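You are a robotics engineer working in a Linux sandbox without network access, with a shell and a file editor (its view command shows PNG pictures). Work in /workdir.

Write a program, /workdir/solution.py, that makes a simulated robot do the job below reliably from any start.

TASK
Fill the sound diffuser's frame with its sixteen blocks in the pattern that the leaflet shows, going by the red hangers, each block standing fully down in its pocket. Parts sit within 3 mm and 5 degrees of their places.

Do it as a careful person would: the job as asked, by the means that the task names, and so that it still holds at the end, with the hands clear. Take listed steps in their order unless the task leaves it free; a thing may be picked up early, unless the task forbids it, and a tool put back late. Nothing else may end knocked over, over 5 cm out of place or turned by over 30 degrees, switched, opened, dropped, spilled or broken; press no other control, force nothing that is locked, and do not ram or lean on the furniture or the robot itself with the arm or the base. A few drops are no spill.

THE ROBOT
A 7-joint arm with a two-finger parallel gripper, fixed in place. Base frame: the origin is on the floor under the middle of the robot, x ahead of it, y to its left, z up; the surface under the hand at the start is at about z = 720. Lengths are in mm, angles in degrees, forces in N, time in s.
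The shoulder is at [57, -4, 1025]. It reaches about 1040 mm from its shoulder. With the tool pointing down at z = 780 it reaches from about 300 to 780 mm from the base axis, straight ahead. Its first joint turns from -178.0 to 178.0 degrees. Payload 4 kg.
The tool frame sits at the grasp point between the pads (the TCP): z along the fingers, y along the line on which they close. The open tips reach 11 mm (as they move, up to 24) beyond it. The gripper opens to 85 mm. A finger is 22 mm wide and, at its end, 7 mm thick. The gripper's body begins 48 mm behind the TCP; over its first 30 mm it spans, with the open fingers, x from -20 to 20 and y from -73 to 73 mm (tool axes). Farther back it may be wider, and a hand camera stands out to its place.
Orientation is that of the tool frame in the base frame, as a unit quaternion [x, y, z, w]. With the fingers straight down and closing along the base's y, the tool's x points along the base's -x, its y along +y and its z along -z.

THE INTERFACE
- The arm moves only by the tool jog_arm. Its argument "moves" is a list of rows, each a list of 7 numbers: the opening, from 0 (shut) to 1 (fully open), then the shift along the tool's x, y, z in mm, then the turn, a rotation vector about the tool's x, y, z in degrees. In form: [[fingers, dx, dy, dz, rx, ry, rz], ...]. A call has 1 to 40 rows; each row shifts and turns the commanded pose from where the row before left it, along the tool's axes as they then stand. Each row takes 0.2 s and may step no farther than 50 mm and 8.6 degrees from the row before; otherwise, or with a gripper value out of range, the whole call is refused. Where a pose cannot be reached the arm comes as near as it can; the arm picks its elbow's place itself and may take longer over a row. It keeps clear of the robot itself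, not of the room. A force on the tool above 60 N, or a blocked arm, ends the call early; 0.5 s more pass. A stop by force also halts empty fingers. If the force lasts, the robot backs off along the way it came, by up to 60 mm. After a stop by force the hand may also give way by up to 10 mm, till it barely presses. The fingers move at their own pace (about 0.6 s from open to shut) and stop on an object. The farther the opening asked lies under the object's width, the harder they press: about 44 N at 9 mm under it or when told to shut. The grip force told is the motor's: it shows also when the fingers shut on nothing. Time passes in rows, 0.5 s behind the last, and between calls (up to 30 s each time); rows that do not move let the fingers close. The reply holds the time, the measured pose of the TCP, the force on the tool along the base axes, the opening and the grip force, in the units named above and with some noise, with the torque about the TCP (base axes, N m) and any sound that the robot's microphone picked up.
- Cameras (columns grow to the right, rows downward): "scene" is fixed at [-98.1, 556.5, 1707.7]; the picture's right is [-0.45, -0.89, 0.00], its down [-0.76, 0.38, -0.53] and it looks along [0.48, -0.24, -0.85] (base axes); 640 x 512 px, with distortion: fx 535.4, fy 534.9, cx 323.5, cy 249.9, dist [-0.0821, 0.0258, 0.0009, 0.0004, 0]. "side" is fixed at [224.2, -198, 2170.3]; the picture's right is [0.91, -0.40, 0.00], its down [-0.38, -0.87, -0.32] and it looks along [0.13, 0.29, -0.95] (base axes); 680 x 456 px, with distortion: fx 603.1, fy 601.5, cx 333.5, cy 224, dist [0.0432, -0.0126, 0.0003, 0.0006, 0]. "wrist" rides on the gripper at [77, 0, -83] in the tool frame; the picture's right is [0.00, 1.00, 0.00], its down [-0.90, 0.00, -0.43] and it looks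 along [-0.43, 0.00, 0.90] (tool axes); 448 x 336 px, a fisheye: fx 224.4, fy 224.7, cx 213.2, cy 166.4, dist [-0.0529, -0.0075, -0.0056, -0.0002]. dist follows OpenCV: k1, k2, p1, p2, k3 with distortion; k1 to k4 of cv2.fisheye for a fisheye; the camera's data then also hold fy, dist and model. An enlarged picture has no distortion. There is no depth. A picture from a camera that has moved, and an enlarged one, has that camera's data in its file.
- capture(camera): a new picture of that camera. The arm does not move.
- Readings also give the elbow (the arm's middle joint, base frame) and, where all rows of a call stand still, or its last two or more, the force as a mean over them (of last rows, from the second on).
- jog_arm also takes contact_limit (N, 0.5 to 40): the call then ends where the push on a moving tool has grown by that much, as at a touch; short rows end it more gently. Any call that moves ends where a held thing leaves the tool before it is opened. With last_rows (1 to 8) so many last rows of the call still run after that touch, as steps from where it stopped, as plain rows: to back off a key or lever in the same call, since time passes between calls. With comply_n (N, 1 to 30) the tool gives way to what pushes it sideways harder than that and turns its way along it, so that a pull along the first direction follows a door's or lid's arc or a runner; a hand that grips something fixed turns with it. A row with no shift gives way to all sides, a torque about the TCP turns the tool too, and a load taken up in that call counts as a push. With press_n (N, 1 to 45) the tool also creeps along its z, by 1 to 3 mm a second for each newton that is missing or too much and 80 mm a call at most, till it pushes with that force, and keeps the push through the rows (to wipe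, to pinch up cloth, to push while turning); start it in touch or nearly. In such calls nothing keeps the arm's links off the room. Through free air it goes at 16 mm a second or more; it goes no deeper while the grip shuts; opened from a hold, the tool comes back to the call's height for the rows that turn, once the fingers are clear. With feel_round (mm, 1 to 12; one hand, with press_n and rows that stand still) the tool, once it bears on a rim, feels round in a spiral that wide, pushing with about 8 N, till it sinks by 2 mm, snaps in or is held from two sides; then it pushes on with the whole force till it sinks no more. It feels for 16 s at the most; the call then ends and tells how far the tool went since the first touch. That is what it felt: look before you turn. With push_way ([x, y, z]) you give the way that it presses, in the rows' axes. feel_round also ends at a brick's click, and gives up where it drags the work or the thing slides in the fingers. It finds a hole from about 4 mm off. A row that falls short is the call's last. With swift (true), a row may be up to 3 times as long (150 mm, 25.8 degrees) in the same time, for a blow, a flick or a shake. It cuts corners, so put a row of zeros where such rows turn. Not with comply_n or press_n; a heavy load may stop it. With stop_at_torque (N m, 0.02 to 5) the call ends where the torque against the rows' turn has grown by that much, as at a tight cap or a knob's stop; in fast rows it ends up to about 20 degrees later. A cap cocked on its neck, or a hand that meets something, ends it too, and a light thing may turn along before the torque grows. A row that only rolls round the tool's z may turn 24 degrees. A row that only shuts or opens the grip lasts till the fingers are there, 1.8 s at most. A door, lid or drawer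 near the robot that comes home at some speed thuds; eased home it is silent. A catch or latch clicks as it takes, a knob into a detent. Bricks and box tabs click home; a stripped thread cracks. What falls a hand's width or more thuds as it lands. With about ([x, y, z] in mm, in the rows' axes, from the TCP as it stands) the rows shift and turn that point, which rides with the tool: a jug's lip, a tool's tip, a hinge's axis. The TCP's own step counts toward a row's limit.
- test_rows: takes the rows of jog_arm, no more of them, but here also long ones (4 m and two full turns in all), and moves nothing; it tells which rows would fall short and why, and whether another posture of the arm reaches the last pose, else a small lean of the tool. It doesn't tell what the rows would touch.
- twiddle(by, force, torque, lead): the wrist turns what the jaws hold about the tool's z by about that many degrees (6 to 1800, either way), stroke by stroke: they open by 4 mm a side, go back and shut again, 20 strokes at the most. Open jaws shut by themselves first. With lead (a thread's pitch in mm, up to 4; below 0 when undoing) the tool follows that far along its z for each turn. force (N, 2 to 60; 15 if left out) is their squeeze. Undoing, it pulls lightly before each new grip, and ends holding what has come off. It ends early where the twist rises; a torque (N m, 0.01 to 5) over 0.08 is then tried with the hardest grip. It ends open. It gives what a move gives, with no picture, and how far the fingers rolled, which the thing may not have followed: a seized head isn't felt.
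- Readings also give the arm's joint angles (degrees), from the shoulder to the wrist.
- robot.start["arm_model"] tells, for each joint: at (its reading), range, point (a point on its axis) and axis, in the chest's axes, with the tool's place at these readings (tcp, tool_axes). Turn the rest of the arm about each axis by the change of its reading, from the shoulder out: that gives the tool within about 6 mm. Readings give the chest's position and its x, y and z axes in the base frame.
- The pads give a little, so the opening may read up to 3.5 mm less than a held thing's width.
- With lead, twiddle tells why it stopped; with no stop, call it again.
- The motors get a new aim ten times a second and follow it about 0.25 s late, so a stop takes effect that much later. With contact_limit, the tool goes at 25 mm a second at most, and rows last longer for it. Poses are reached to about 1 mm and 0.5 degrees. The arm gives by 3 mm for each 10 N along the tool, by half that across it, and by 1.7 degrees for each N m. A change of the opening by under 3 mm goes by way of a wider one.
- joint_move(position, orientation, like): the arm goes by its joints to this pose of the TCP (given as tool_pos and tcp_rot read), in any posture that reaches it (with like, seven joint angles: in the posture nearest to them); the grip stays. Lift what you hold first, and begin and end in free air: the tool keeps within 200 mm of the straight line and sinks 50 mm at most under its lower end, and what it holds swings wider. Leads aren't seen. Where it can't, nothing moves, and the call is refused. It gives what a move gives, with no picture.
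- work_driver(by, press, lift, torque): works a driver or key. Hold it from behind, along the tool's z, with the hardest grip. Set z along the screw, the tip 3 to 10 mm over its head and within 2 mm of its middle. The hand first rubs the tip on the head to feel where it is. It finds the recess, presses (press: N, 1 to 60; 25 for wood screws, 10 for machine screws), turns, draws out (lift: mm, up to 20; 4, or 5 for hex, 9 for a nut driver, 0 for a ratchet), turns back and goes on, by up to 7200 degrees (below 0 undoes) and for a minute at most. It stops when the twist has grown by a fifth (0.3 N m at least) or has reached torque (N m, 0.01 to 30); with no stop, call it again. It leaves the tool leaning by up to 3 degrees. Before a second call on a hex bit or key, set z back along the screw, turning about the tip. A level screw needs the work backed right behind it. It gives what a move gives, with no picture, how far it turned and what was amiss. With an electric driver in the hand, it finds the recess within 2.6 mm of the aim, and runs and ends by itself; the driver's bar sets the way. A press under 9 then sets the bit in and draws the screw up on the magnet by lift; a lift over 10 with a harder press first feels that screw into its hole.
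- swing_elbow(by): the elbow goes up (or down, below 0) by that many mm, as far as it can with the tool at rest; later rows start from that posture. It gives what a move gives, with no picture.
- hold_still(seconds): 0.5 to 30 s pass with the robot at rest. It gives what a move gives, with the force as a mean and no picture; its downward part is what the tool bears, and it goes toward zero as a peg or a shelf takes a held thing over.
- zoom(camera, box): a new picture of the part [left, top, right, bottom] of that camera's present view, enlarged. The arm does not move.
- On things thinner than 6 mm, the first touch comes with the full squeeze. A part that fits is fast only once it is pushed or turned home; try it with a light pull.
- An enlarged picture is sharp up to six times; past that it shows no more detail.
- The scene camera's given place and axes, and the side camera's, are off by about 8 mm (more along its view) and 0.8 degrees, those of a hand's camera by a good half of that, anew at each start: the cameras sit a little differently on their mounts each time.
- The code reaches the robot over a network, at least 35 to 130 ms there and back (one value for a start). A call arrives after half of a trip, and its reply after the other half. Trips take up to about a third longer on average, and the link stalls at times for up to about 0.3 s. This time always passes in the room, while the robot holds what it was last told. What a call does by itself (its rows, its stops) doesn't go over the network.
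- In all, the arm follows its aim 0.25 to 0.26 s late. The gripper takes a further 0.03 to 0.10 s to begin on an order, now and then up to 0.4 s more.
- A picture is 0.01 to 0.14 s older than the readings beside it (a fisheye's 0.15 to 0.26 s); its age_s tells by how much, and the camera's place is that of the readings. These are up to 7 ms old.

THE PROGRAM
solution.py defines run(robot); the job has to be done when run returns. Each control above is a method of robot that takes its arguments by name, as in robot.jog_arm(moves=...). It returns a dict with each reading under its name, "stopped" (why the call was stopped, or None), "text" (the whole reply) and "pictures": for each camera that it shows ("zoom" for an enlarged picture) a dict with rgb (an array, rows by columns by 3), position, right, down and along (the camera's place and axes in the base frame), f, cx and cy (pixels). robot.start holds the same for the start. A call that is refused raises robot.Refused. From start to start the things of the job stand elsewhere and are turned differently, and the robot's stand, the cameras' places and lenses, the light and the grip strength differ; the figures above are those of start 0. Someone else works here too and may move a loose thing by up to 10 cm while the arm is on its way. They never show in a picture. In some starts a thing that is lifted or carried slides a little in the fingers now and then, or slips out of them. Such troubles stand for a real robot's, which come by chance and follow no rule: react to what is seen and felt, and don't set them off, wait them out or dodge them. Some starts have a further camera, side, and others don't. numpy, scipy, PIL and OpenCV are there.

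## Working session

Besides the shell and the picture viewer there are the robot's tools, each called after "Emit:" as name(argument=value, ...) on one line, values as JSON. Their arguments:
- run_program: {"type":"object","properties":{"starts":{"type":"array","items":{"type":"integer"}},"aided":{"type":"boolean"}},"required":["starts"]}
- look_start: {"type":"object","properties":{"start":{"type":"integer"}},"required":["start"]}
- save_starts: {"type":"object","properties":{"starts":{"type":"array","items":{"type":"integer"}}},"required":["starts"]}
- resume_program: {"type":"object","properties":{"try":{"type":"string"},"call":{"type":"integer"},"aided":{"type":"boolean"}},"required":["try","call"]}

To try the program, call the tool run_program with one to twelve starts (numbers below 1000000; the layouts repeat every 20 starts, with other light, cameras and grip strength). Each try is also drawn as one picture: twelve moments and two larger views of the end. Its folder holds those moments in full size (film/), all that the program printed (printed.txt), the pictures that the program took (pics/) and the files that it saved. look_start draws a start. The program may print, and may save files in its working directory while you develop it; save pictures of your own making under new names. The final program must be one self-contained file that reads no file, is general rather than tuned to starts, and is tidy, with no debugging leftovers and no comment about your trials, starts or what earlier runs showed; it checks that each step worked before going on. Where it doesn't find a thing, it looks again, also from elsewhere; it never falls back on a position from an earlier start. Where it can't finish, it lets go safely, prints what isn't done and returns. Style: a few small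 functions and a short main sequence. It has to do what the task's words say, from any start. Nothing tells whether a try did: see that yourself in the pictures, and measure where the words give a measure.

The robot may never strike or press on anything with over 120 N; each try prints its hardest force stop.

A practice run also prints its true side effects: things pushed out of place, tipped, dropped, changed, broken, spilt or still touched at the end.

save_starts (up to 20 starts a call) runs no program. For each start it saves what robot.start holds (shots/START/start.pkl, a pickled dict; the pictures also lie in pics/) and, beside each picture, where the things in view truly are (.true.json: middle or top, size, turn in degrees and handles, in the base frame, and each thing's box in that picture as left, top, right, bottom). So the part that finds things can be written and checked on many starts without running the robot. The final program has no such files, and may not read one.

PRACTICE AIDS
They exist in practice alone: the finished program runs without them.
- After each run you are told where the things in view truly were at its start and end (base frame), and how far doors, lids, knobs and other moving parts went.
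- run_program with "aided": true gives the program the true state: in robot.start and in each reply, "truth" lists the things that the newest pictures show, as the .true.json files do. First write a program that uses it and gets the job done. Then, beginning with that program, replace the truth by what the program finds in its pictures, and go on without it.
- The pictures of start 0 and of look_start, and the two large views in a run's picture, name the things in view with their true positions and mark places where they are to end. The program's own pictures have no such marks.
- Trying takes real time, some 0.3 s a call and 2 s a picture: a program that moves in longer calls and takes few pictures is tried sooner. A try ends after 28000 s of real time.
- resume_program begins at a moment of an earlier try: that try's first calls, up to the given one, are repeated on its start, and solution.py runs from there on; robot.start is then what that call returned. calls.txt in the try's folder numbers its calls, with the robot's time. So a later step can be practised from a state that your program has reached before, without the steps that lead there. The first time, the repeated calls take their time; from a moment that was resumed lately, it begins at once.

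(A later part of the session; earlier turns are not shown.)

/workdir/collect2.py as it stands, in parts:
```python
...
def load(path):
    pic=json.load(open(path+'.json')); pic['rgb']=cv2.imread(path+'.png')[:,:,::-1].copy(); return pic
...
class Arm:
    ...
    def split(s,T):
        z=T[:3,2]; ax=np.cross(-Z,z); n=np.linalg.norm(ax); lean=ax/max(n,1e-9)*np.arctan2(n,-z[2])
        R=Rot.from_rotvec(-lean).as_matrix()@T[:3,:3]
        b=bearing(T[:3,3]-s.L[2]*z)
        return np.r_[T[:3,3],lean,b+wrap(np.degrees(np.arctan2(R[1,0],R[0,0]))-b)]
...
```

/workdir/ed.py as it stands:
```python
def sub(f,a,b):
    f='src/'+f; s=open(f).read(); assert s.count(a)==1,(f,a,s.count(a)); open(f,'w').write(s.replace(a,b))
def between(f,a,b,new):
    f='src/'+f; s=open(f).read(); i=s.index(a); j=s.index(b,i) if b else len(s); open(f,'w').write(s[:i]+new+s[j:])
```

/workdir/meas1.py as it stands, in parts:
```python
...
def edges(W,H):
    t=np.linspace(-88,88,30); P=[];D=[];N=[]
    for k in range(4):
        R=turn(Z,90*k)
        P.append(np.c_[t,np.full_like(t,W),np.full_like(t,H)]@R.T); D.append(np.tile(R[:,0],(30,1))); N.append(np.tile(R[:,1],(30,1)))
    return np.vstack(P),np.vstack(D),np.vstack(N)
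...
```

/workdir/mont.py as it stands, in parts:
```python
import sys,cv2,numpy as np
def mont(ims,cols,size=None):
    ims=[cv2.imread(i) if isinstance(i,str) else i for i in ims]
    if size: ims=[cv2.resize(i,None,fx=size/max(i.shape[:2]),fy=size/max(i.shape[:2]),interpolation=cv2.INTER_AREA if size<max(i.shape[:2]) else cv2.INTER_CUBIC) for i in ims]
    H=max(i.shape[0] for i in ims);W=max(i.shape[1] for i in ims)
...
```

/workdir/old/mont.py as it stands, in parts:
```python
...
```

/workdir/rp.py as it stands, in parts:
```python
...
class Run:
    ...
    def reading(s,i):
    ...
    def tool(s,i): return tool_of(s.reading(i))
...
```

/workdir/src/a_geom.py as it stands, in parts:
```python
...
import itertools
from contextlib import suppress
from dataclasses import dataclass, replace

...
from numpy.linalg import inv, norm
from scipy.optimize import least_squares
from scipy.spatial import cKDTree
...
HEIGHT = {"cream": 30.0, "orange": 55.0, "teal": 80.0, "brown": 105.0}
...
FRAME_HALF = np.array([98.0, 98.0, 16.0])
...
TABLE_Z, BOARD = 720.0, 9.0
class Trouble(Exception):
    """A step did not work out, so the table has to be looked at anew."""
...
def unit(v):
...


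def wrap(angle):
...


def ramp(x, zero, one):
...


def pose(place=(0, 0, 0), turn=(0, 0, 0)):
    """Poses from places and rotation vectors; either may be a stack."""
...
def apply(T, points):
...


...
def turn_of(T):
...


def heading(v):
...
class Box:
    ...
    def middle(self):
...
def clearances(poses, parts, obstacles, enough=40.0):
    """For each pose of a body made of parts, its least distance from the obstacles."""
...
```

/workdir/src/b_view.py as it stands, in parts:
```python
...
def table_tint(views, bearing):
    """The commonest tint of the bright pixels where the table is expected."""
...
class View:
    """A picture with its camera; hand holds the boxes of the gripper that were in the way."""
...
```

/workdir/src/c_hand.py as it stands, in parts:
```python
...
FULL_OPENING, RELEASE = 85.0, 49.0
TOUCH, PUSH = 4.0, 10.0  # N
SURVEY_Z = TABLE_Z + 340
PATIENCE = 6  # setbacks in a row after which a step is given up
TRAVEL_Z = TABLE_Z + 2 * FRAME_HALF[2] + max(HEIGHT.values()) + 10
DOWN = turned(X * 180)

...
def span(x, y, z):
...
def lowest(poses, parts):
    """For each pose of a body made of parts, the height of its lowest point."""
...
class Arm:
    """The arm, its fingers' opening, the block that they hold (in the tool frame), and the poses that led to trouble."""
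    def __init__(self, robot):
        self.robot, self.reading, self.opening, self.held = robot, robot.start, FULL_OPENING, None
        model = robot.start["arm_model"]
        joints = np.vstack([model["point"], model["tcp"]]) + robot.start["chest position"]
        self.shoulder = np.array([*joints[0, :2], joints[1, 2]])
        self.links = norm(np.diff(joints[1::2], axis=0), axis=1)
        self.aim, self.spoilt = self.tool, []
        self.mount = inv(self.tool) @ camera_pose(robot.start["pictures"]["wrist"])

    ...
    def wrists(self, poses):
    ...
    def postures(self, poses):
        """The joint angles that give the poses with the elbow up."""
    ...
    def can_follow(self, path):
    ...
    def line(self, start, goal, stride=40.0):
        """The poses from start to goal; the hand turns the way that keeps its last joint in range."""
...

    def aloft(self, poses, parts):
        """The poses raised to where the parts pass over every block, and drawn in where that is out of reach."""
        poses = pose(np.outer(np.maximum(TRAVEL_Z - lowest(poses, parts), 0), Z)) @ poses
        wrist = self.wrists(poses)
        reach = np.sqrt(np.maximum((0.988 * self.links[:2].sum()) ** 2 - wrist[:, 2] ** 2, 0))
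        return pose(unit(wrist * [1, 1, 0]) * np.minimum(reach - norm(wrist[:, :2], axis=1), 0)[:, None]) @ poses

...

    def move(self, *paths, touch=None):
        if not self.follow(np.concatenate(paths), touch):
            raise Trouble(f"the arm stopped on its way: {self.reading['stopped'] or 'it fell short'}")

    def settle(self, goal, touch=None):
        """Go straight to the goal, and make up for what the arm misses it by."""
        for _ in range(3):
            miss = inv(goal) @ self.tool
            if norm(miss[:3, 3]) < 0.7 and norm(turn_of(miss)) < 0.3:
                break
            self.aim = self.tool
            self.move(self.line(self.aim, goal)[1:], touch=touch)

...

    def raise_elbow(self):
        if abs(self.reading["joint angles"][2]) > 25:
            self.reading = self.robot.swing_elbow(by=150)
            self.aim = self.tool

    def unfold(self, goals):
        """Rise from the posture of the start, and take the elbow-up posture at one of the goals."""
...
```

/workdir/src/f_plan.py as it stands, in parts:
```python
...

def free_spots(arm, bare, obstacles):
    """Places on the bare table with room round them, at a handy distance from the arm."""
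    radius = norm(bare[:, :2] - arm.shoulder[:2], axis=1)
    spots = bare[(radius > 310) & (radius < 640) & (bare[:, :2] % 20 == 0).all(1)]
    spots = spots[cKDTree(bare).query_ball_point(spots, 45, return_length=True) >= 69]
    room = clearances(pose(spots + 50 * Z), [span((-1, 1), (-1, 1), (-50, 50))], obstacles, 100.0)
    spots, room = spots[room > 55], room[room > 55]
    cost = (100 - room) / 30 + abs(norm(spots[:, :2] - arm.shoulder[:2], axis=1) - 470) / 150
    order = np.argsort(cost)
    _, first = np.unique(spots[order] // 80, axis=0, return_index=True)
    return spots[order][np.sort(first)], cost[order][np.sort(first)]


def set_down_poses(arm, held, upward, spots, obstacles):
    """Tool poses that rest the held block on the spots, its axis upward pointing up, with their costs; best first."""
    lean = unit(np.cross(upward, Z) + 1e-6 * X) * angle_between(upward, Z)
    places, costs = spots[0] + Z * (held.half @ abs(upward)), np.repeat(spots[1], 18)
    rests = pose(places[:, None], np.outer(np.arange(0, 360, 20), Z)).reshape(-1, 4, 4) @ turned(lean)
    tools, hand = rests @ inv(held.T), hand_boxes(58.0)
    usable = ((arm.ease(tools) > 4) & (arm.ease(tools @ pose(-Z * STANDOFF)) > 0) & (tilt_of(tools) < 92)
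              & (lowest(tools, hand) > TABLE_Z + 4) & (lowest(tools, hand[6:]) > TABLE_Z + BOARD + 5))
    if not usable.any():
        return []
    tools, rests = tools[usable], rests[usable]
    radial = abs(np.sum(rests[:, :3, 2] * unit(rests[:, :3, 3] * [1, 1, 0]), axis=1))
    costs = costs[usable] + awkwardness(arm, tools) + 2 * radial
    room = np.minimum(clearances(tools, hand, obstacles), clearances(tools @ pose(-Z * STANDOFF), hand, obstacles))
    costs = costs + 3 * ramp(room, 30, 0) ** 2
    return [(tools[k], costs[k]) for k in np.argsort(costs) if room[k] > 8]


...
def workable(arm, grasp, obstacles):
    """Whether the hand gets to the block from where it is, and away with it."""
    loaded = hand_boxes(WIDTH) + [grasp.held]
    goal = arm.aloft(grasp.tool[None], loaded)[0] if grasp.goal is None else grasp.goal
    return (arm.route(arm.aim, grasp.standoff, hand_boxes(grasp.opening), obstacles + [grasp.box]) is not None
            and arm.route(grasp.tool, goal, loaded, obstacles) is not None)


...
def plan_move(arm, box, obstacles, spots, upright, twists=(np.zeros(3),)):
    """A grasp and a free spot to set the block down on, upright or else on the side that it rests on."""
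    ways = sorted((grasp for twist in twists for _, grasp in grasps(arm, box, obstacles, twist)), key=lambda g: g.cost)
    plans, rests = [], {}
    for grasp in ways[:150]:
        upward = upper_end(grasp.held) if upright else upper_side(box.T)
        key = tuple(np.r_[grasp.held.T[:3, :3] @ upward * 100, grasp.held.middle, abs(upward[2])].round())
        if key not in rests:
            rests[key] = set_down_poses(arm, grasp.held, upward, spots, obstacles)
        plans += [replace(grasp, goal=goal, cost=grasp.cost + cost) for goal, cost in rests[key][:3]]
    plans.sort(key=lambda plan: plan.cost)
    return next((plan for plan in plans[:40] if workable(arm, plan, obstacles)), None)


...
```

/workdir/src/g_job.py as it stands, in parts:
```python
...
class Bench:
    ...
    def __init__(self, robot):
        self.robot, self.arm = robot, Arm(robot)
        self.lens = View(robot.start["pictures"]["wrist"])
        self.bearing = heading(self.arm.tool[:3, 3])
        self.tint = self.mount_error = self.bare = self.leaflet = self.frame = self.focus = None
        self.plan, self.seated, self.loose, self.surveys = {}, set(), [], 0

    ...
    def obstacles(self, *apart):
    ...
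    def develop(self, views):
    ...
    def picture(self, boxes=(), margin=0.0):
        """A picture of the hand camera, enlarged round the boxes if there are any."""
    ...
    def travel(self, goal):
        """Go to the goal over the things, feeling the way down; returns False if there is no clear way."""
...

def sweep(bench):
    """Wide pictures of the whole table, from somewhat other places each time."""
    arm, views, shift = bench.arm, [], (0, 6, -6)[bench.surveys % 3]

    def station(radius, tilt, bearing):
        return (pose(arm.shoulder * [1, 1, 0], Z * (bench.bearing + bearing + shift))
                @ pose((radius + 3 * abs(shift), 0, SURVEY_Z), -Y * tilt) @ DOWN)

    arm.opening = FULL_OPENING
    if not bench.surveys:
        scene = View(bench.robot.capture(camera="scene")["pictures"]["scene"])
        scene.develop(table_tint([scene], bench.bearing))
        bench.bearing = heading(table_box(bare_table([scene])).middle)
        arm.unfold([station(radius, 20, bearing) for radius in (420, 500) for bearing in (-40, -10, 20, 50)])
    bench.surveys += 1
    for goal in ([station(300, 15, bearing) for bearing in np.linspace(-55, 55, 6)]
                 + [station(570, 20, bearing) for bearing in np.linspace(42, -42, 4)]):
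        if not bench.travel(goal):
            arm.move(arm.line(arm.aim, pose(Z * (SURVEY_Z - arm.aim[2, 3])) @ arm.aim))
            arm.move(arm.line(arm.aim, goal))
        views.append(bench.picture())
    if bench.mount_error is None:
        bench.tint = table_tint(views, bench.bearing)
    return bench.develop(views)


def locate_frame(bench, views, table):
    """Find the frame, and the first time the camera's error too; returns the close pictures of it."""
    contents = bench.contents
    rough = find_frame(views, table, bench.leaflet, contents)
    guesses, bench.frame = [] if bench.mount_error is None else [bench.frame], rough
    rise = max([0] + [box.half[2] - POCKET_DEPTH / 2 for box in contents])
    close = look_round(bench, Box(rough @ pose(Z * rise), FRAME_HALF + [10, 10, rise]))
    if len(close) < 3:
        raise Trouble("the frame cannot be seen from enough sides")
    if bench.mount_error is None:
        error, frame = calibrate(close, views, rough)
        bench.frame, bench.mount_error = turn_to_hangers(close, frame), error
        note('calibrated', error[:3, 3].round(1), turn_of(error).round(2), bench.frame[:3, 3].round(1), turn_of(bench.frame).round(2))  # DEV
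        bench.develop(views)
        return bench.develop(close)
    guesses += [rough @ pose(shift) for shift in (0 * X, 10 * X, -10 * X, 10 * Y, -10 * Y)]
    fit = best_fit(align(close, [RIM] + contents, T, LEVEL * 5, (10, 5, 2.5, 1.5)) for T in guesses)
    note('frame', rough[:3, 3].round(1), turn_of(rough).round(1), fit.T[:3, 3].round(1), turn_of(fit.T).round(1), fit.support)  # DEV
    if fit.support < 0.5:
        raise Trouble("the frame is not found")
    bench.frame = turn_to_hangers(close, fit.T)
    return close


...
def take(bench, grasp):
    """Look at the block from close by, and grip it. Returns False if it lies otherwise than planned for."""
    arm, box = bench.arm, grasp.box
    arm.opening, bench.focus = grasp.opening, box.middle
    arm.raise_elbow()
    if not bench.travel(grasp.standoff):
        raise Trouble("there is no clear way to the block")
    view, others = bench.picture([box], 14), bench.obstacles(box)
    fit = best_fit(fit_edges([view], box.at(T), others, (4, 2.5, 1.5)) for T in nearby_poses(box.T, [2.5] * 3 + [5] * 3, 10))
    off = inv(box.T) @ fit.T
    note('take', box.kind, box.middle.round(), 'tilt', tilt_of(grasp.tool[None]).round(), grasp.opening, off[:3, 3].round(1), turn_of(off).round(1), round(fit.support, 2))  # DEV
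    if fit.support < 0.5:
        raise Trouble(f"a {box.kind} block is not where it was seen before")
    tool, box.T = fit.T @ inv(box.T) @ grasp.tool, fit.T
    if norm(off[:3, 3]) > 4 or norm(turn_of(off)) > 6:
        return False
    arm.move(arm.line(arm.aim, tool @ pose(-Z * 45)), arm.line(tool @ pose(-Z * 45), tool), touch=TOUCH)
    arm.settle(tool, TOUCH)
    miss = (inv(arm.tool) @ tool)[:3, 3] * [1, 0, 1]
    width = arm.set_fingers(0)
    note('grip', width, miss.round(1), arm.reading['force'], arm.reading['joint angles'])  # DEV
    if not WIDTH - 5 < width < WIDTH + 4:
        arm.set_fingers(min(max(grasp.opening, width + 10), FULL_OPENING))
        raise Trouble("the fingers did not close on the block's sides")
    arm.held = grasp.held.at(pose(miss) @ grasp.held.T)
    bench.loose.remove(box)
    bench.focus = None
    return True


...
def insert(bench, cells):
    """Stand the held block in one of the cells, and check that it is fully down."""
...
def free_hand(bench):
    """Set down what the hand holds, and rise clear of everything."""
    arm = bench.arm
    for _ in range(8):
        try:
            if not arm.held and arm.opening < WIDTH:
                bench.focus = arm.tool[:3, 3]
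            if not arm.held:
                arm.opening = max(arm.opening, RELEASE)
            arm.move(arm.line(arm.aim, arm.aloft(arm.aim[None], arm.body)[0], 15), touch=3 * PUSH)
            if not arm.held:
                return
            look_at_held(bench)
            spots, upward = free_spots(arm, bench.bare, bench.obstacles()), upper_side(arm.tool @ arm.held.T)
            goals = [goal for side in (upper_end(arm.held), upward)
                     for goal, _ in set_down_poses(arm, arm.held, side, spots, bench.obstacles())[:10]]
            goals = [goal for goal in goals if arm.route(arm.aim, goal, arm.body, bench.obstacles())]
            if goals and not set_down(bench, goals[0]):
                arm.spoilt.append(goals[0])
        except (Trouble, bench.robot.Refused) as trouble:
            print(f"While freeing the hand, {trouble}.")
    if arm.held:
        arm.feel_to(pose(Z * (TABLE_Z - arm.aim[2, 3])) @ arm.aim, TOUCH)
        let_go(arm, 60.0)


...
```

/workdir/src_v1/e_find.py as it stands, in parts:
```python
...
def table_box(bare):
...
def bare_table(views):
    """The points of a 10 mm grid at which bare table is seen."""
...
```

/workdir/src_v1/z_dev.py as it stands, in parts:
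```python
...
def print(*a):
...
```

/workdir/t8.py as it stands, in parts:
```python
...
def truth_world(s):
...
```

```bash
cd /workdir && cat > t25.py <<'E'
from rp import *
R=Run('008_start38')
T=R.tool(423)
for m in R.rec[425][1]['moves']: T=T@pose(m[1:4],m[4:])
d=inv(T)@R.tool(425); print(d[:3,3],turn_of(d)); print(R.rec[425][2]['text'])
print(*[l[:200] for l in R.log if 415<int(l.split()[0])<428],sep='\n')
for i in range(416,426):
    r=R.rec[i][2]
    if 'tool_pos' in r: print(i,len(R.rec[i][1]['moves']),r['tool_pos'],turn_of(inv(R.tool(416))@R.tool(i)).round(2),r['stopped'],r['force'],r['wrist_torque'])
for d in sorted(glob.glob('runs/008*')):
    R=Run(d); q=np.array([r['joint angles']+r['elbow']+r['tool_pos'] for n,k,r in R.rec if not isinstance(r,str) and 'elbow' in r][1:])
    sw=heading(q[:,10:13]-[57,-4,0])
    print(d,'J1-sw',wrap(q[:,0]-sw).min().round(),wrap(q[:,0]-sw).max().round(),'J2',q[:,1].min(),'J3',q[:,2].min(),q[:,2].max(),'J7',q[:,6].min(),q[:,6].max(),'elbow z',q[:,9].min(), 'jm time',R.rec[2][2]['time']-R.rec[1][2]['time'])
E
python t25.py
```

```text
[ 2.48183776 -2.54484999 -5.25475641] [0.29384435 0.00799666 0.18099081]
time: 937.8
tool_pos: [594.5, 498.2, 896.0]
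tcp_rot: [0.915, 0.381, 0.119, -0.054]
force: [0.5, 0.3, 0.0]
mean force: [0.14, 0.08, -0.11]
wrist_torque: [0.04, 0.01, 0.0]
gripper_width: 58.2
grip_force: 0.1
joint angles: [38.0, 55.7, -12.4, 47.8, 10.7, 62.3, -2.3]
elbow: [337.3, 209.7, 1264.3]
joints allow a turn about the tool's z of: [190.0, -190.0]
chest position: [-0.0, -0.0, 1024.9]
chest axes: [[1.0, 0.0, 0.0], [0.0, 1.0, 0.0], [0.0, 0.0, 1.0]]
 416  913.0 held [0.7 0.5 0. ] [ 0.7 -0.2 -0.2] 0.99
 422  926.0 insert (1, 1) [ 0.4  0.5 -0.1] None [-2.1, -0.7, 3.2] [-4.7, 31.6, -9.6, 105.8, 8.0, 42.9, 19.9]
 425  930.2 seated? (1, 1) brown [ 1.1 -0.9  0.4] [-0.7 -1.3  0.3] 0.9
 426  937.8 PRINT Looking again, because the arm stopped on its way: it fell short.
416 3 [492.6, 14.4, 965.4] [-0. -0. -0.] None [0.0, -0.2, -0.5] [-0.04, -0.01, 0.0]
417 3 [491.6, 14.5, 966.1] [-0.  -0.   0.5] None [0.7, 0.9, -0.7] [0.0, -0.02, -0.03]
418 3 [491.8, 15.5, 967.1] [-0.5   0.11 -0.  ] None [0.6, -0.1, -0.8] [-0.01, 0.01, 0.04]
419 13 [491.5, 14.1, 862.4] [-0.5   0.11 -0.  ] None [0.6, 0.0, -0.4] [-0.01, -0.03, 0.02]
420 3 [492.2, 14.8, 863.4] [-0. -0. -0.] None [0.0, 0.5, -0.6] [0.02, 0.0, 0.01]
421 5 [492.7, 14.8, 846.0] [0.11 0.03 0.14] None [-2.1, -0.7, 3.2] [-0.09, 0.15, 0.03]
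422 4 [492.7, 14.8, 846.1] [0.11 0.03 0.14] None [0.4, 0.5, 0.6] [-0.06, 0.01, 0.01]
423 7 [493.3, 14.8, 908.3] [0.11 0.03 0.14] None [0.1, 0.2, 0.1] [-0.04, 0.01, -0.02]
425 26 [594.5, 498.2, 896.0] [  3.21  14.75 -15.71] None [0.5, 0.3, 0.0] [0.04, 0.01, 0.0]
runs/008_start21 J1-sw -67.0 44.0 J2 -15.9 J3 -77.6 48.4 J7 -145.1 128.0 elbow z 1126.7 jm time 6.8999999999999995
runs/008_start22 J1-sw -58.0 59.0 J2 -16.2 J3 -64.0 45.4 J7 -131.6 121.3 elbow z 1090.8 jm time 7.0
runs/008_start23 J1-sw -144.0 -8.0 J2 -57.4 J3 -90.1 -7.0 J7 -0.4 73.6 elbow z 1245.4 jm time 7.3999999999999995
runs/008_start24 J1-sw -67.0 109.0 J2 -15.3 J3 -68.9 135.1 J7 -143.2 153.2 elbow z 1097.3 jm time 6.8
runs/008_start25 J1-sw -36.0 50.0 J2 -13.0 J3 -46.5 33.4 J7 -135.2 110.5 elbow z 1134.7 jm time 8.6
runs/008_start26 J1-sw -56.0 57.0 J2 -15.3 J3 -43.0 45.8 J7 -138.4 122.8 elbow z 1186.0 jm time 6.700000000000001
runs/008_start30 J1-sw -71.0 28.0 J2 -16.6 J3 -85.1 27.3 J7 -145.9 117.9 elbow z 1192.6 jm time 6.700000000000001
runs/008_start31 J1-sw -144.0 9.0 J2 -57.6 J3 -89.8 10.1 J7 0.7 72.4 elbow z 1244.2 jm time 8.4
runs/008_start33 J1-sw -144.0 -9.0 J2 -57.8 J3 -89.9 -8.1 J7 -0.2 73.8 elbow z 1242.2 jm time 8.5
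runs/008_start34 J1-sw -69.0 56.0 J2 -15.7 J3 -49.5 57.7 J7 -135.8 125.4 elbow z 1070.3 jm time 5.5
runs/008_start38 J1-sw -38.0 54.0 J2 -14.6 J3 -54.0 52.8 J7 -141.6 121.9 elbow z 1112.3 jm time 8.299999999999999
runs/008_start39 J1-sw -55.0 93.0 J2 -33.8 J3 -56.0 120.1 J7 -142.1 136.4 elbow z 1165.2 jm time 6.8
```

```bash
cd /workdir && cat > lg.sh <<'E'
#!/bin/bash
# usage: lg.sh run from to
grep -vE "^ *[0-9]+ +[0-9.]+ (teal|orange|brown|cream) \[" runs/$1*/log.txt | awk -v a=${2:-0} -v b=${3:-9999} '$1>=a && $1<=b' | sed 's/stopped in row \([0-9]*\): the force on the tool changed by as much as was asked;[^[]*/TOUCH /' | cut -c1-${4:-170}
E
chmod +x lg.sh; ./lg.sh 008_start24 28 50 600; ./lg.sh 008_start26 425 445; for s in 21 24 26 34 39; do grep -B1 -A1 "held thing left" runs/008_start$s/log.txt | cut -c1-150 | grep -v PRINT; done
```

```text
  31   73.1 calibrated [ 0.9 -2.6 -7.3] [-0.51 -0.17 -0.01] [ 404.9 -197.8  736. ] [  0.     0.   171.32]
  35   84.1 plan ['ctob', 'botc', 'obct', 'tcbo']
  35   84.1 survey 0 [('teal', 469.9, 94.3, 769.0, 0), ('teal', 477.2, -456.6, 769.0, 0), ('teal', 637.3, 186.3, 740.0, 90), ('teal', 455.3, -348.7, 740.0, 90), ('orange', 308.3, -594.8, 747.5, 0), ('orange', 456.9, 229.0, 756.5, 0), ('orange', 369.8, 176.0, 756.5, 0), ('orange', 470.1, -526.3, 756.5, 0), ('brown', 632.0, 7.9, 740.0, 90), ('brown', 564.2, -501.9, 781.5, 0), ('brown', 682.2, 301.3, 772.5, 0), ('brown', 573.3, -671.0, 772.5, 0), ('cream', 394.1, -482.7, 744.0, 0), ('cream', 393.8, 246.0, 744.0, 0), ('cream', 278.7, -524.1, 735.0, 0), ('cream', 427.9, -1.0, 735.0, 0)]
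  38  114.8 take cream [428.  -1. 735.] tilt [0.] 58.0 [ 0.2 -0.5  0. ] [-0.  -0.   0.3] 0.98
  43  124.6 grip 0.0 [0.4 0.  0. ] [0.1, -0.4, -0.4] [-17.2, 40.2, -23.3, 120.6, 35.0, 26.0, 19.0]
  44  126.5 PRINT Looking again, because the fingers did not close on the block's sides.
 425  910.7 seated? (1, 1) brown [-0.3 -0.4  0.5] [0.1 1.3 0.1] 0.95
 428  919.3 take brown [ 666. -547.  772.] tilt [30.] 58.0 [-0.3  0.5  0. ] [-0.  -0.  -0.8] 1.0
 431  926.1 grip 39.8 [-0.5  0.   0.1] [-0.4, -1.7, -0.9] [-33.9, 64.5, 17.3, 53.6, -17.4, 34.1, -0.3]
 435  943.5 held [ 0.3 -0.3 -1. ] [-0.  -0.2 -0.1] 0.95
 438  947.2 set down [360. 360. 772.] tilt [30.] 11.9 TOUCH [-0.1, -0.9, 0.1] [93.1, 42.5, 33.8, 113.8, 19.4, 23.4, -95.6]
 438  947.2 PRINT Looking again, because the block cannot be set down as planned.
 440  953.8 held [-4.9  0.1 10.3] [-0.1 -0.6  0.1] 1.0
 443  966.4 held [-0.1  0.1  0.2] [ 0.1  0.4 -0.1] 1.0
 117  282.7 grip 40.0 [ 0.2  0.  -0.1] [0.1, -0.4, 0.1] [36.0, 48.2, -27.7, 100.5, 33.2, 39.8, -31.5]
 118  285.4 STOP stopped in row 11: the held thing left the tool; the commanded pose is now the measured one
--
 243  575.5 grip 40.0 [ 0.3 -0.   0.2] [0.4, -0.2, 0.6] [-99.5, 62.5, -20.3, 85.4, -38.5, 46.6, 126.5]
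 244  578.4 STOP stopped in row 12: the held thing left the tool; the commanded pose is now the measured one
 309  737.1 grip 39.9 [ 0.1  0.  -0.2] [0.7, -0.2, 0.6] [30.1, 42.9, -22.8, 97.4, 21.9, 44.0, -23.2]
 310  739.3 STOP stopped in row 8: the held thing left the tool; the commanded pose is now the measured one
--
 521 1247.9 grip 40.1 [ 0.  -0.   0.7] [-0.5, -0.4, 0.9] [-50.8, 72.4, -12.7, 34.7, 32.8, 49.5, 138.6]
 522 1251.3 STOP stopped in row 14: the held thing left the tool; the commanded pose is now the measured one
 522 1251.3 SOUND heard: thud
 250  540.5 grip 39.9 [ 0.   0.  -0.5] [0.2, -0.5, 0.0] [-41.4, 58.3, 9.7, 55.6, -8.7, 66.8, -32.7]
 251  543.6 STOP stopped in row 13: the held thing left the tool; the commanded pose is now the measured one
 251  543.6 SOUND heard: thud
 380  852.9 grip 40.2 [-0.4 -0.  -0.5] [0.2, 0.1, -0.5] [26.3, 78.5, 41.4, 47.0, -4.4, 31.0, -57.3]
 381  858.0 STOP stopped in row 23: the held thing left the tool; the commanded pose is now the measured one
 381  858.0 SOUND heard: thud
 414  884.6 grip 39.8 [0.2 0.  0.2] [0.0, 0.5, -0.4] [-49.4, 69.8, 38.5, 47.7, -66.1, 55.5, -116.1]
 416  896.1 STOP stopped in row 12: the held thing left the tool; the commanded pose is now the measured one
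 416  896.1 SOUND heard: thud
```

```bash
cd /workdir && cat > slips.py <<'E'
from rp import *
for d in sorted(glob.glob('runs/'+sys.argv[1]+'*')):
    R=Run(d)
    for i,(n,k,r) in enumerate(R.rec):
        if not isinstance(r,str) and r.get('stopped') and 'left the tool' in r['stopped']:
            tk=[l for l in R.log if l.split()[2:3]==['take'] and int(l.split()[0])<=i][-1]
            before=[l for l in R.log if l.split()[2:3]==['survey'] and int(l.split()[0])<=i][-1]
            after=[l for l in R.log if l.split()[2:3]==['survey'] and int(l.split()[0])>i][0]
            B,A=(eval(l[l.index('['):]) for l in (before,after))
            new=[a for a in A if not any(a[0]==b[0] and norm(np.subtract(a[1:4],b[1:4]))<4 for b in B)]
            print(d[5:],i,tk[12:60],'at',r['tool_pos'],'->',new)
E
python slips.py 008; python - <<'E'
import sys; sys.path.insert(0,'/workdir')
from t8 import *
for s in range(0,20,2):
    st,tr,leaf,bare,fr=truth_world(s); t=table_box(bare); print(s,t.middle.round(),t.half.round(),round(heading(t.T[:3,0])),norm(bare[:,:2],axis=1).min().round())
E
```

```text
008_start21 117 take cream [340. 380. 735.] tilt [0.] 58.0 [ 0.3 at [339.8, 376.9, 906.5] -> [('cream', 339.3, 378.4, 735.0, 0)]
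008_start21 243 take orange [ 308. -510.  740.] tilt [45.] 58.0  at [296.4, -507.7, 903.5] -> []
008_start24 309 take teal [400. 340. 760.] tilt [0.] 58.0 [ 1.2  at [401.5, 339.7, 905.8] -> [('teal', 464.7, 318.8, 744.6, 85)]
008_start24 521 take brown [ 574. -672.  772.] tilt [30.] 58.0 [ at [554.5, -646.9, 947.9] -> []
008_start26 250 take teal [ 514. -459.  769.] tilt [0.] 58.0 [-0 at [509.1, -397.9, 947.5] -> [('brown', 340.0, -380.5, 772.5, 0)]
008_start34 380 take brown [910.  27. 740.] tilt [45.] 58.0 [-1. at [669.7, 170.6, 925.2] -> [('brown', 780.0, -119.9, 740.0, 90)]
008_start39 415 take brown [ 520. -669.  772.] tilt [30.] 58.0 [ at [321.8, 322.5, 949.2] -> [('brown', 222.3, 147.4, 740.0, 90)]
0 [585. 419. 719.] [400. 696.   1.] 45 325.0
2 [485. 495. 719.] [404. 698.   1.] 45 304.0
4 [ 600. -175.  719.] [715. 390.   1.] 90 220.0
6 [ 625. -145.  719.] [385. 695.   1.] 0 250.0
8 [ 649. -154.  719.] [410. 704.   1.] 1 270.0
10 [ 625. -140.  719.] [700. 385.   1.] 90 250.0
12 [625. -55. 719.] [385. 695.   1.] 0 250.0
14 [584. 420. 719.] [406. 704.   1.] 44 318.0
16 [647.   1. 719.] [401. 693.   1.] 1 260.0
18 [655.  55. 719.] [395. 695.   1.] 0 270.0
```

View /workdir/runs/008_start39/film.png

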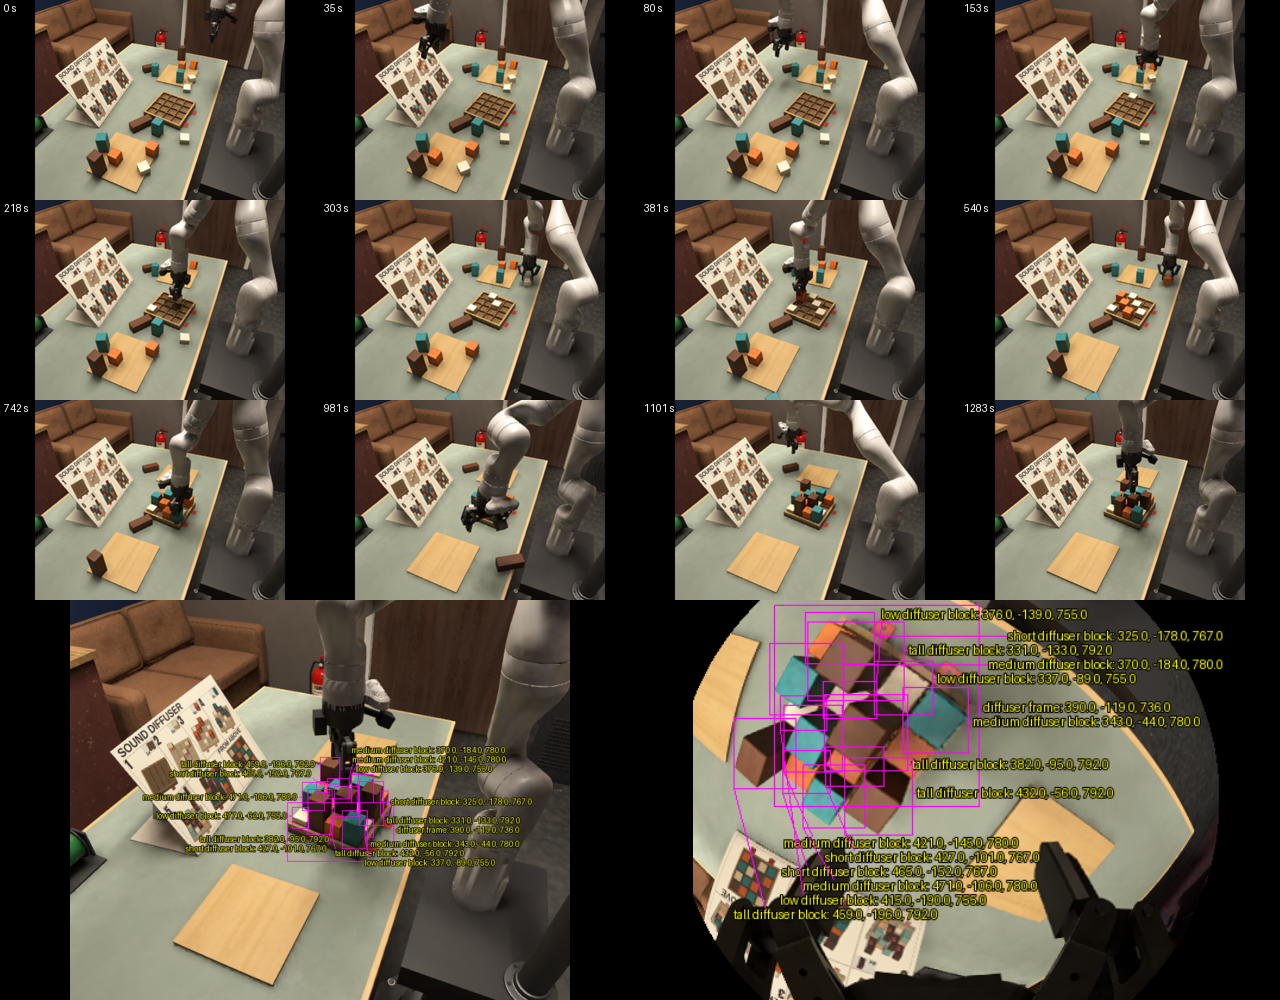

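```bash
cd /workdir && rm -rf src_v2 && cp -r src src_v2 && python - <<'E'
from ed import *
import re,glob
sub('a_geom.py','from contextlib import suppress\n','')
sub('a_geom.py','from scipy.optimize','from scipy.ndimage import maximum_filter1d\nfrom scipy.optimize')
sub('c_hand.py','''TRAVEL_Z = TABLE_Z + 2 * FRAME_HALF[2] + max(HEIGHT.values()) + 10
''','''TRAVEL_Z = TABLE_Z + 2 * FRAME_HALF[2] + max(HEIGHT.values()) + 10  # the empty hand keeps above this
CARRY_Z = TABLE_Z + 45  # a block is carried this low where nothing is in its way
''')
sub('c_hand.py','''        self.aim, self.spoilt = self.tool, []
''','''        self.spoilt = []
''')
between('c_hand.py','    def aloft','    def move','''    def within_reach(self, poses):
        """The poses, drawn in towards the shoulder where they are too far."""
        wrist = self.wrists(poses)
        reach = np.sqrt(np.maximum((0.988 * self.links[:2].sum()) ** 2 - wrist[:, 2] ** 2, 0))
        return pose(unit(wrist * [1, 1, 0]) * np.minimum(reach - norm(wrist[:, :2], axis=1), 0)[:, None]) @ poses

    def aloft(self, T, parts, height=TRAVEL_Z):
        """The pose raised till the parts are above the height."""
        return self.within_reach(pose(Z * max(height - lowest(T[None], parts)[0], 0))[None] @ T)[0]

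    def skim(self, path, parts, obstacles, floor):
        """The path at the least heights over the floor at which the parts pass well clear of the obstacles."""
        own, levels = lowest(path, parts), np.arange(floor, TRAVEL_Z + 110, 12)
        tries = self.within_reach((pose((levels[:, None] - own)[..., None] * Z) @ path).reshape(-1, 4, 4))
        heights = levels[clearances(tries, parts, obstacles, 22.0).reshape(len(levels), -1).argmax(0)]
        heights[[0, -1]] = np.maximum(heights, own)[[0, -1]]
        return self.within_reach(pose(np.outer(maximum_filter1d(heights, 5) - own, Z)) @ path)

    def route(self, start, goal, parts, obstacles):
        """A clear way up, across and down, as three paths; None if there is none."""
        room = np.minimum(clearances(np.array([start, goal]), parts, obstacles) - 1.5, 12)
        level = self.line(start, goal, 25)
        inward = -unit((level[:, :3, 3] - self.shoulder) * [1, 1, 0])
        swell = np.sin(np.linspace(0, np.pi, len(level)))[:, None]
        for bow in (0, 70, -70, 140, 220):
            across = self.skim(pose(swell * bow * inward) @ level, parts, obstacles,
                               CARRY_Z if parts[-1].kind else TRAVEL_Z)
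            legs = self.line(start, across[0], 20), across, self.line(across[-1], goal, 20)
            if all(self.can_follow(path) and clearances(path, parts, obstacles).min() >= needed
                   for path, needed in zip(legs, (room[0], room.min(), room[1]))):
                return legs
        return None

    def follow(self, path, touch=None):
        """Run through the poses. With touch (N), stop at a contact. Returns whether the arm arrived."""
        rows, guard = [], {"contact_limit": touch} if touch else {}
        slack = 8 + 0.02 * norm(path[-1, :3, 3] - self.tool[:3, 3])
        for step in inv(np.concatenate([[self.tool], path[:-1]])) @ path:
            count = int(max(norm(step[:3, 3]) / 48, norm(turn_of(step)) / 8.4)) + 1
            rows += [[*step[:3, 3] / count, *turn_of(step) / count]] * count
        rows = np.insert(rows + [[0] * 6] * 2, 0, 0 if self.held else self.opening / FULL_OPENING, axis=1)
        for first in range(0, len(rows), 40):
            self.reading = self.robot.jog_arm(moves=rows[first:first + 40].tolist(), **guard)
            if self.reading["stopped"]:
                break
        if self.held and self.reading["gripper_width"] < 25:
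            self.held = None
            raise Trouble("a block has slipped out of the fingers")
        miss = inv(path[-1]) @ self.tool
        return not self.reading["stopped"] and norm(miss[:3, 3]) < slack and norm(turn_of(miss)) < 4

''')
sub('c_hand.py','''            self.aim = self.tool
            self.move(self.line(self.aim, goal)[1:], touch=touch)''','''            self.move(self.line(self.tool, goal)[1:], touch=touch)''')
between('c_hand.py','    def raise_elbow',None,'''    def swing_to(self, goal):
        """Go to the goal by the joints, into the elbow-up posture; returns whether there was a way."""
        try:
            self.reading = self.robot.joint_move(
                position=goal[:3, 3].tolist(), orientation=Rotation.from_matrix(goal[:3, :3]).as_quat().tolist(),
                like=self.postures(goal[None])[0].tolist())
        except self.robot.Refused:
            return False
        return True

    def station(self, radius, tilt, bearing):
        """A pose high over the table, with the camera outwards."""
        return pose(self.shoulder * [1, 1, 0], Z * bearing) @ pose((radius, 0, SURVEY_Z), -Y * tilt) @ DOWN

    def straighten(self, bearing):
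        """Bring the elbow back up; if the arm is wound up, unfold it high over the table at this bearing."""
        joints, wanted = self.reading["joint angles"], self.postures(self.tool[None])[0]
        if abs(joints[0] - wanted[0]) > 70 or abs(wanted[6]) > 165:
            self.follow(self.line(self.tool, self.aloft(self.tool, self.body, SURVEY_Z - 10)))
            if not any(self.swing_to(self.station(radius, 20, bearing + aside))
                       for radius in (420, 500) for aside in (-40, -10, 20, 50)):
                raise Trouble("the arm finds no way out of its posture")
        elif abs(joints[2]) > 25:
            self.reading = self.robot.swing_elbow(by=150)
''')
between('g_job.py','def sweep','def locate_frame','''def sweep(bench):
    """Wide pictures of the whole table, from somewhat other places each time."""
    arm, views, shift = bench.arm, [], (0, 6, -6)[bench.surveys % 3]
    if not bench.surveys:
        scene = View(bench.robot.capture(camera="scene")["pictures"]["scene"])
        scene.develop(table_tint([scene], bench.bearing))
        bench.bearing = heading(table_box(bare_table([scene])).middle)
    bench.surveys += 1
    arm.opening = FULL_OPENING
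    arm.straighten(bench.bearing)
    for radius, tilt, bearings in ((300, 15, np.linspace(-55, 55, 6)), (570, 20, np.linspace(42, -42, 4))):
        for bearing in bearings:
            goal = arm.station(radius + 3 * abs(shift), tilt, bench.bearing + bearing + shift)
            if not (views and arm.swing_to(goal) or bench.travel(goal)):
                high = arm.aloft(arm.tool, arm.body, SURVEY_Z - 10)
                arm.move(arm.line(arm.tool, high), arm.line(high, goal))
            views.append(bench.picture())
    if bench.mount_error is None:
        bench.tint = table_tint(views, bench.bearing)
    return bench.develop(views)


''')
sub('g_job.py','    arm.raise_elbow()\n','    arm.straighten(bench.bearing)\n')
sub('g_job.py','arm.aloft(arm.aim[None], arm.body)[0]','arm.aloft(arm.tool, arm.body)')
sub('f_plan.py','arm.aloft(grasp.tool[None], loaded)[0]','arm.aloft(grasp.tool, loaded)')
between('f_plan.py','def free_spots','    lean =','''def free_spots(arm, bare, obstacles):
    """Places on the bare table with room round them, and costs that favour handy ones away from its edges."""
    radius, table = norm(bare[:, :2] - arm.shoulder[:2], axis=1), table_box(bare)
    spots = bare[(radius > 310) & (radius < 640) & (bare[:, :2] % 20 == 0).all(1)]
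    spots = spots[cKDTree(bare).query_ball_point(spots, 45, return_length=True) >= 69]
    room = clearances(pose(spots + 50 * Z), [span((-1, 1), (-1, 1), (-50, 50))], obstacles, 100.0)
    spots, room = spots[room > 55], room[room > 55]
    edge = (table.half - abs(apply(inv(table.T), spots)))[:, :2].min(1)
    cost = ((100 - room) / 30 + abs(norm(spots[:, :2] - arm.shoulder[:2], axis=1) - 490) / 180
            + 1.5 * ramp(edge, 220, 60))
    order = np.argsort(cost)
    _, first = np.unique(spots[order] // 80, axis=0, return_index=True)
    return spots[order][first], cost[order][first]


def set_down_poses(arm, held, upward, origin, spots, obstacles):
    """Tool poses that rest the held block on the spots, its axis upward pointing up, with their costs; best first."""
''')
sub('f_plan.py','''    places, costs = spots[0] + Z * (held.half @ abs(upward)), np.repeat(spots[1], 18)
''','''    places = spots[0] + Z * (held.half @ abs(upward))
    costs = np.repeat(spots[1] + norm(places - origin, axis=1) / 400, 18)
''')
sub('f_plan.py','set_down_poses(arm, grasp.held, upward, spots, obstacles)','set_down_poses(arm, grasp.held, upward, box.middle, spots, obstacles)')
sub('g_job.py','set_down_poses(arm, arm.held, side, spots, bench.obstacles())','set_down_poses(arm, arm.held, side, arm.tool[:3, 3], spots, bench.obstacles())')
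for f in glob.glob('src/*.py'):
    s=open(f).read(); s=s.replace('arm.aim','arm.tool').replace('self.aim','self.tool'); open(f,'w').write(s)
E
grep -n "aim" src/*.py; cat t10.py; python - <<'E'
from rp import *
for s in range(20):
    st=pickle.load(open(f'shots/{s}/start.pkl','rb'))
    import types
    a=Arm(types.SimpleNamespace(start=st)); print(s,st['joint angles'][0],st['joint angles'][6],a.postures(a.tool[None])[0].round())
E
```

```text
from t8 import *
def blocks_of(tr,alt):
    out=[]
    for t in tr[1:]:
        k=NAME[t['name'].split()[0]]
        T=pose(t['centre'],Z*(t['yaw']+90*alt))@turned(X*(90 if t['tilt']>45 else 0))
        out.append(block(k,T))
    return out
for s in ([int(a) for a in sys.argv[1:]] or range(20)):
  for alt in (0,1):
    st,tr,leaf,bare,fr=truth_world(s)
    if alt and not any(t['tilt']>45 for t in tr): continue
    leaf.T[2,3]=855
    arm=Arm(types.SimpleNamespace(start=st)); home=pose(fr.middle+Z*200,Z*heading(fr.middle))@DOWN; arm.aim=home
    bl=blocks_of(tr,alt); fixed=[fr,leaf,leaflet_stand(leaf)]; log=[]; t0=time.time()
    for kind in HEIGHT:
        while len(log)<20:
            todo=[b for b in bl if b.kind==kind]
            if not todo: break
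            try: g=plan_next(arm,todo,bl,fixed,bare)
            except Trouble: b=todo[0]; log.append(f'FAIL{kind[0]}{round(norm(b.middle[:2]))}'); bl.remove(b); continue
            b=g.box
            if g.goal is None: bl.remove(b); continue
            r=round(norm(b.middle[:2])); tw=norm(turn_of(inv(b.T)@g.tool@g.held.T)); b.T=g.goal@g.held.T
            how=('U' if abs(b.T[2,2])>.5 else 'L')+('!' if b.kind!=kind else '')+(f'~{tw:.0f}' if tw>1 else '')
            log.append(f'{how}{b.kind[0]}{r}')
    print(s,alt,' '.join(log),round(time.time()-t0,1),flush=True)
0 -33.3 140.4 [ 13.  12.   0.  87.  -0.  81. 167.]
1 -3.1 -138.8 [ -27.   23.    0.   74.   -0.   83. -153.]
2 94.1 84.7 [95. 24.  0. 88.  0. 69. 85.]
3 -41.2 148.0 [  6.  12.   0.  88.  -0.  80. 174.]
4 -68.7 -109.7 [ -70.   18.    0.   85.    0.   77. -110.]
5 -33.1 -134.3 [ -41.   28.    0.   80.   -0.   72. -139.]
6 22.4 137.5 [ 37.  17.   0.  84.   0.  79. 143.]
7 1.5 138.9 [ 29.  15.   0.  95.  -0.  70. 151.]
8 -66.7 -112.2 [ -67.   22.    0.   88.   -0.   70. -113.]
9 54.8 -137.7 [  1.  14.   0.  95.  -0.  71. 179.]
10 -24.8 151.4 [  6.  25.   0.  80.  -0.  74. 174.]
11 -30.4 -135.8 [ -39.   28.    0.   81.   -0.   71. -141.]
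12 -26.0 149.2 [ 14.  13.   0.  87.  -0.  81. 166.]
13 54.5 -139.8 [  -0.   13.    0.   91.   -0.   76. -180.]
14 -37.4 153.7 [  6.  13.   0.  89.  -0.  78. 174.]
15 66.8 113.1 [ 67.  20.   0.  81.  -0.  79. 113.]
16 21.9 141.7 [ 32.  25.   0.  73.  -0.  81. 148.]
17 -15.1 -135.1 [ -33.   26.    0.   76.   -0.   78. -147.]
18 -21.7 135.8 [ 23.  12.   0.  93.  -0.  76. 157.]
19 -34.0 142.6 [  5.  23.   0.  91.  -0.  65. 175.]
```

```bash
cd /workdir && python - <<'E'
from ed import *
between('c_hand.py','    def skim','    def route','''    def skim(self, path, parts, obstacles):
        """The path at the least heights at which the parts pass well clear of the obstacles."""
        own = lowest(path, parts)
        floor = np.maximum(own, TRAVEL_Z)
        if parts[-1].kind:
            floor = np.maximum(np.r_[own[0], 0 * own[1:-1], own[-1]], CARRY_Z)
        lifts = np.arange(0, 135, 12)
        tries = self.within_reach((pose((floor + lifts[:, None] - own)[..., None] * Z) @ path).reshape(-1, 4, 4))
        heights = floor + lifts[clearances(tries, parts, obstacles, 22.0).reshape(len(lifts), -1).argmax(0)]
        return self.within_reach(pose(np.outer(maximum_filter1d(heights, 5) - own, Z)) @ path)

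''')
sub('c_hand.py','''parts, obstacles,
                               CARRY_Z if parts[-1].kind else TRAVEL_Z)''','parts, obstacles)')
between('c_hand.py','    def straighten',None,'''    def unfold(self, bearing):
        """Rise, and take the elbow-up posture high over the table at this bearing."""
        self.follow(self.line(self.tool, self.aloft(self.tool, self.body, SURVEY_Z - 10)))
        if not any(self.swing_to(self.station(radius, 20, bearing + aside))
                   for radius in (420, 500) for aside in (-40, -10, 20, 50)):
            raise Trouble("the arm finds no way out of its posture")

    def straighten(self, bearing):
        """Bring the elbow back up if it has strayed."""
        joints, wanted = self.reading["joint angles"], self.postures(self.tool[None])[0]
        if abs(joints[0] - wanted[0]) > 70 or abs(wanted[6]) > 165:
            self.unfold(bearing)
        elif abs(joints[2]) > 25:
            self.reading = self.robot.swing_elbow(by=150)
''')
sub('g_job.py','''    if not bench.surveys:
        scene''','''    arm.opening = FULL_OPENING
    if not bench.surveys:
        scene''')
sub('g_job.py','''    bench.surveys += 1
    arm.opening = FULL_OPENING
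''','''        arm.unfold(bench.bearing)
    bench.surveys += 1
''')
E
cat > t26.py <<'E'
# planner on the surveyed worlds of recorded runs
from rp import *
import types,time
def world(R):
    l=[l for l in R.log if l.split()[2:3]==['survey']][0]
E
cat t8.py | head -3; ls shots/0; sed -n 1,200p t11.py | head -30
```

```text
from t2 import *
import json,types
def truth_world(s):
leaf.pkl
pics
start.pkl
from t8 import *
exec(open('t10.py').read().split('for s in')[0])
for s,alt,r in [(0,0,839),(0,1,808),(2,0,787),(6,0,813),(10,0,730),(19,0,280),(19,0,799),(8,1,454)]:
    st,tr,leaf,bare,fr=truth_world(s); leaf.T[2,3]=855
    arm=Arm(types.SimpleNamespace(start=st)); home=pose(fr.middle+Z*200,Z*heading(fr.middle))@DOWN; arm.aim=home
    bl=blocks_of(tr,alt); fixed=[fr,leaf,leaflet_stand(leaf)]
    b=min(bl,key=lambda b:abs(norm(b.middle[:2])-r)); order=list(HEIGHT)
    ob=[o for o in bl if o is not b and order.index(o.kind)>=order.index(b.kind)]+fixed
    near=sorted((clearances(b.T[None],[b.at(np.eye(4))],[o],200.)[0].round(),o.kind) for o in ob)[:3]
    gs=grasps(arm,b,ob); g0=grasps(arm,b,[])
    print(s,b.kind,b.middle,near,len(g0),len(gs),sum(arm.route(arm.aim,g.standoff,hand_boxes(g.opening),ob+[b]) is not None for _,g in gs[:20]),sum(workable(arm,g,ob) for _,g in gs[:20]))
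    for sl,g in gs[:3]: print('   ',sl,g.cost.round(1),arm.postures(g.tool[None]).round(),arm.ease(arm.line(g.standoff,arm.aloft(g.standoff[None],hand_boxes(58))[0])).round())
```

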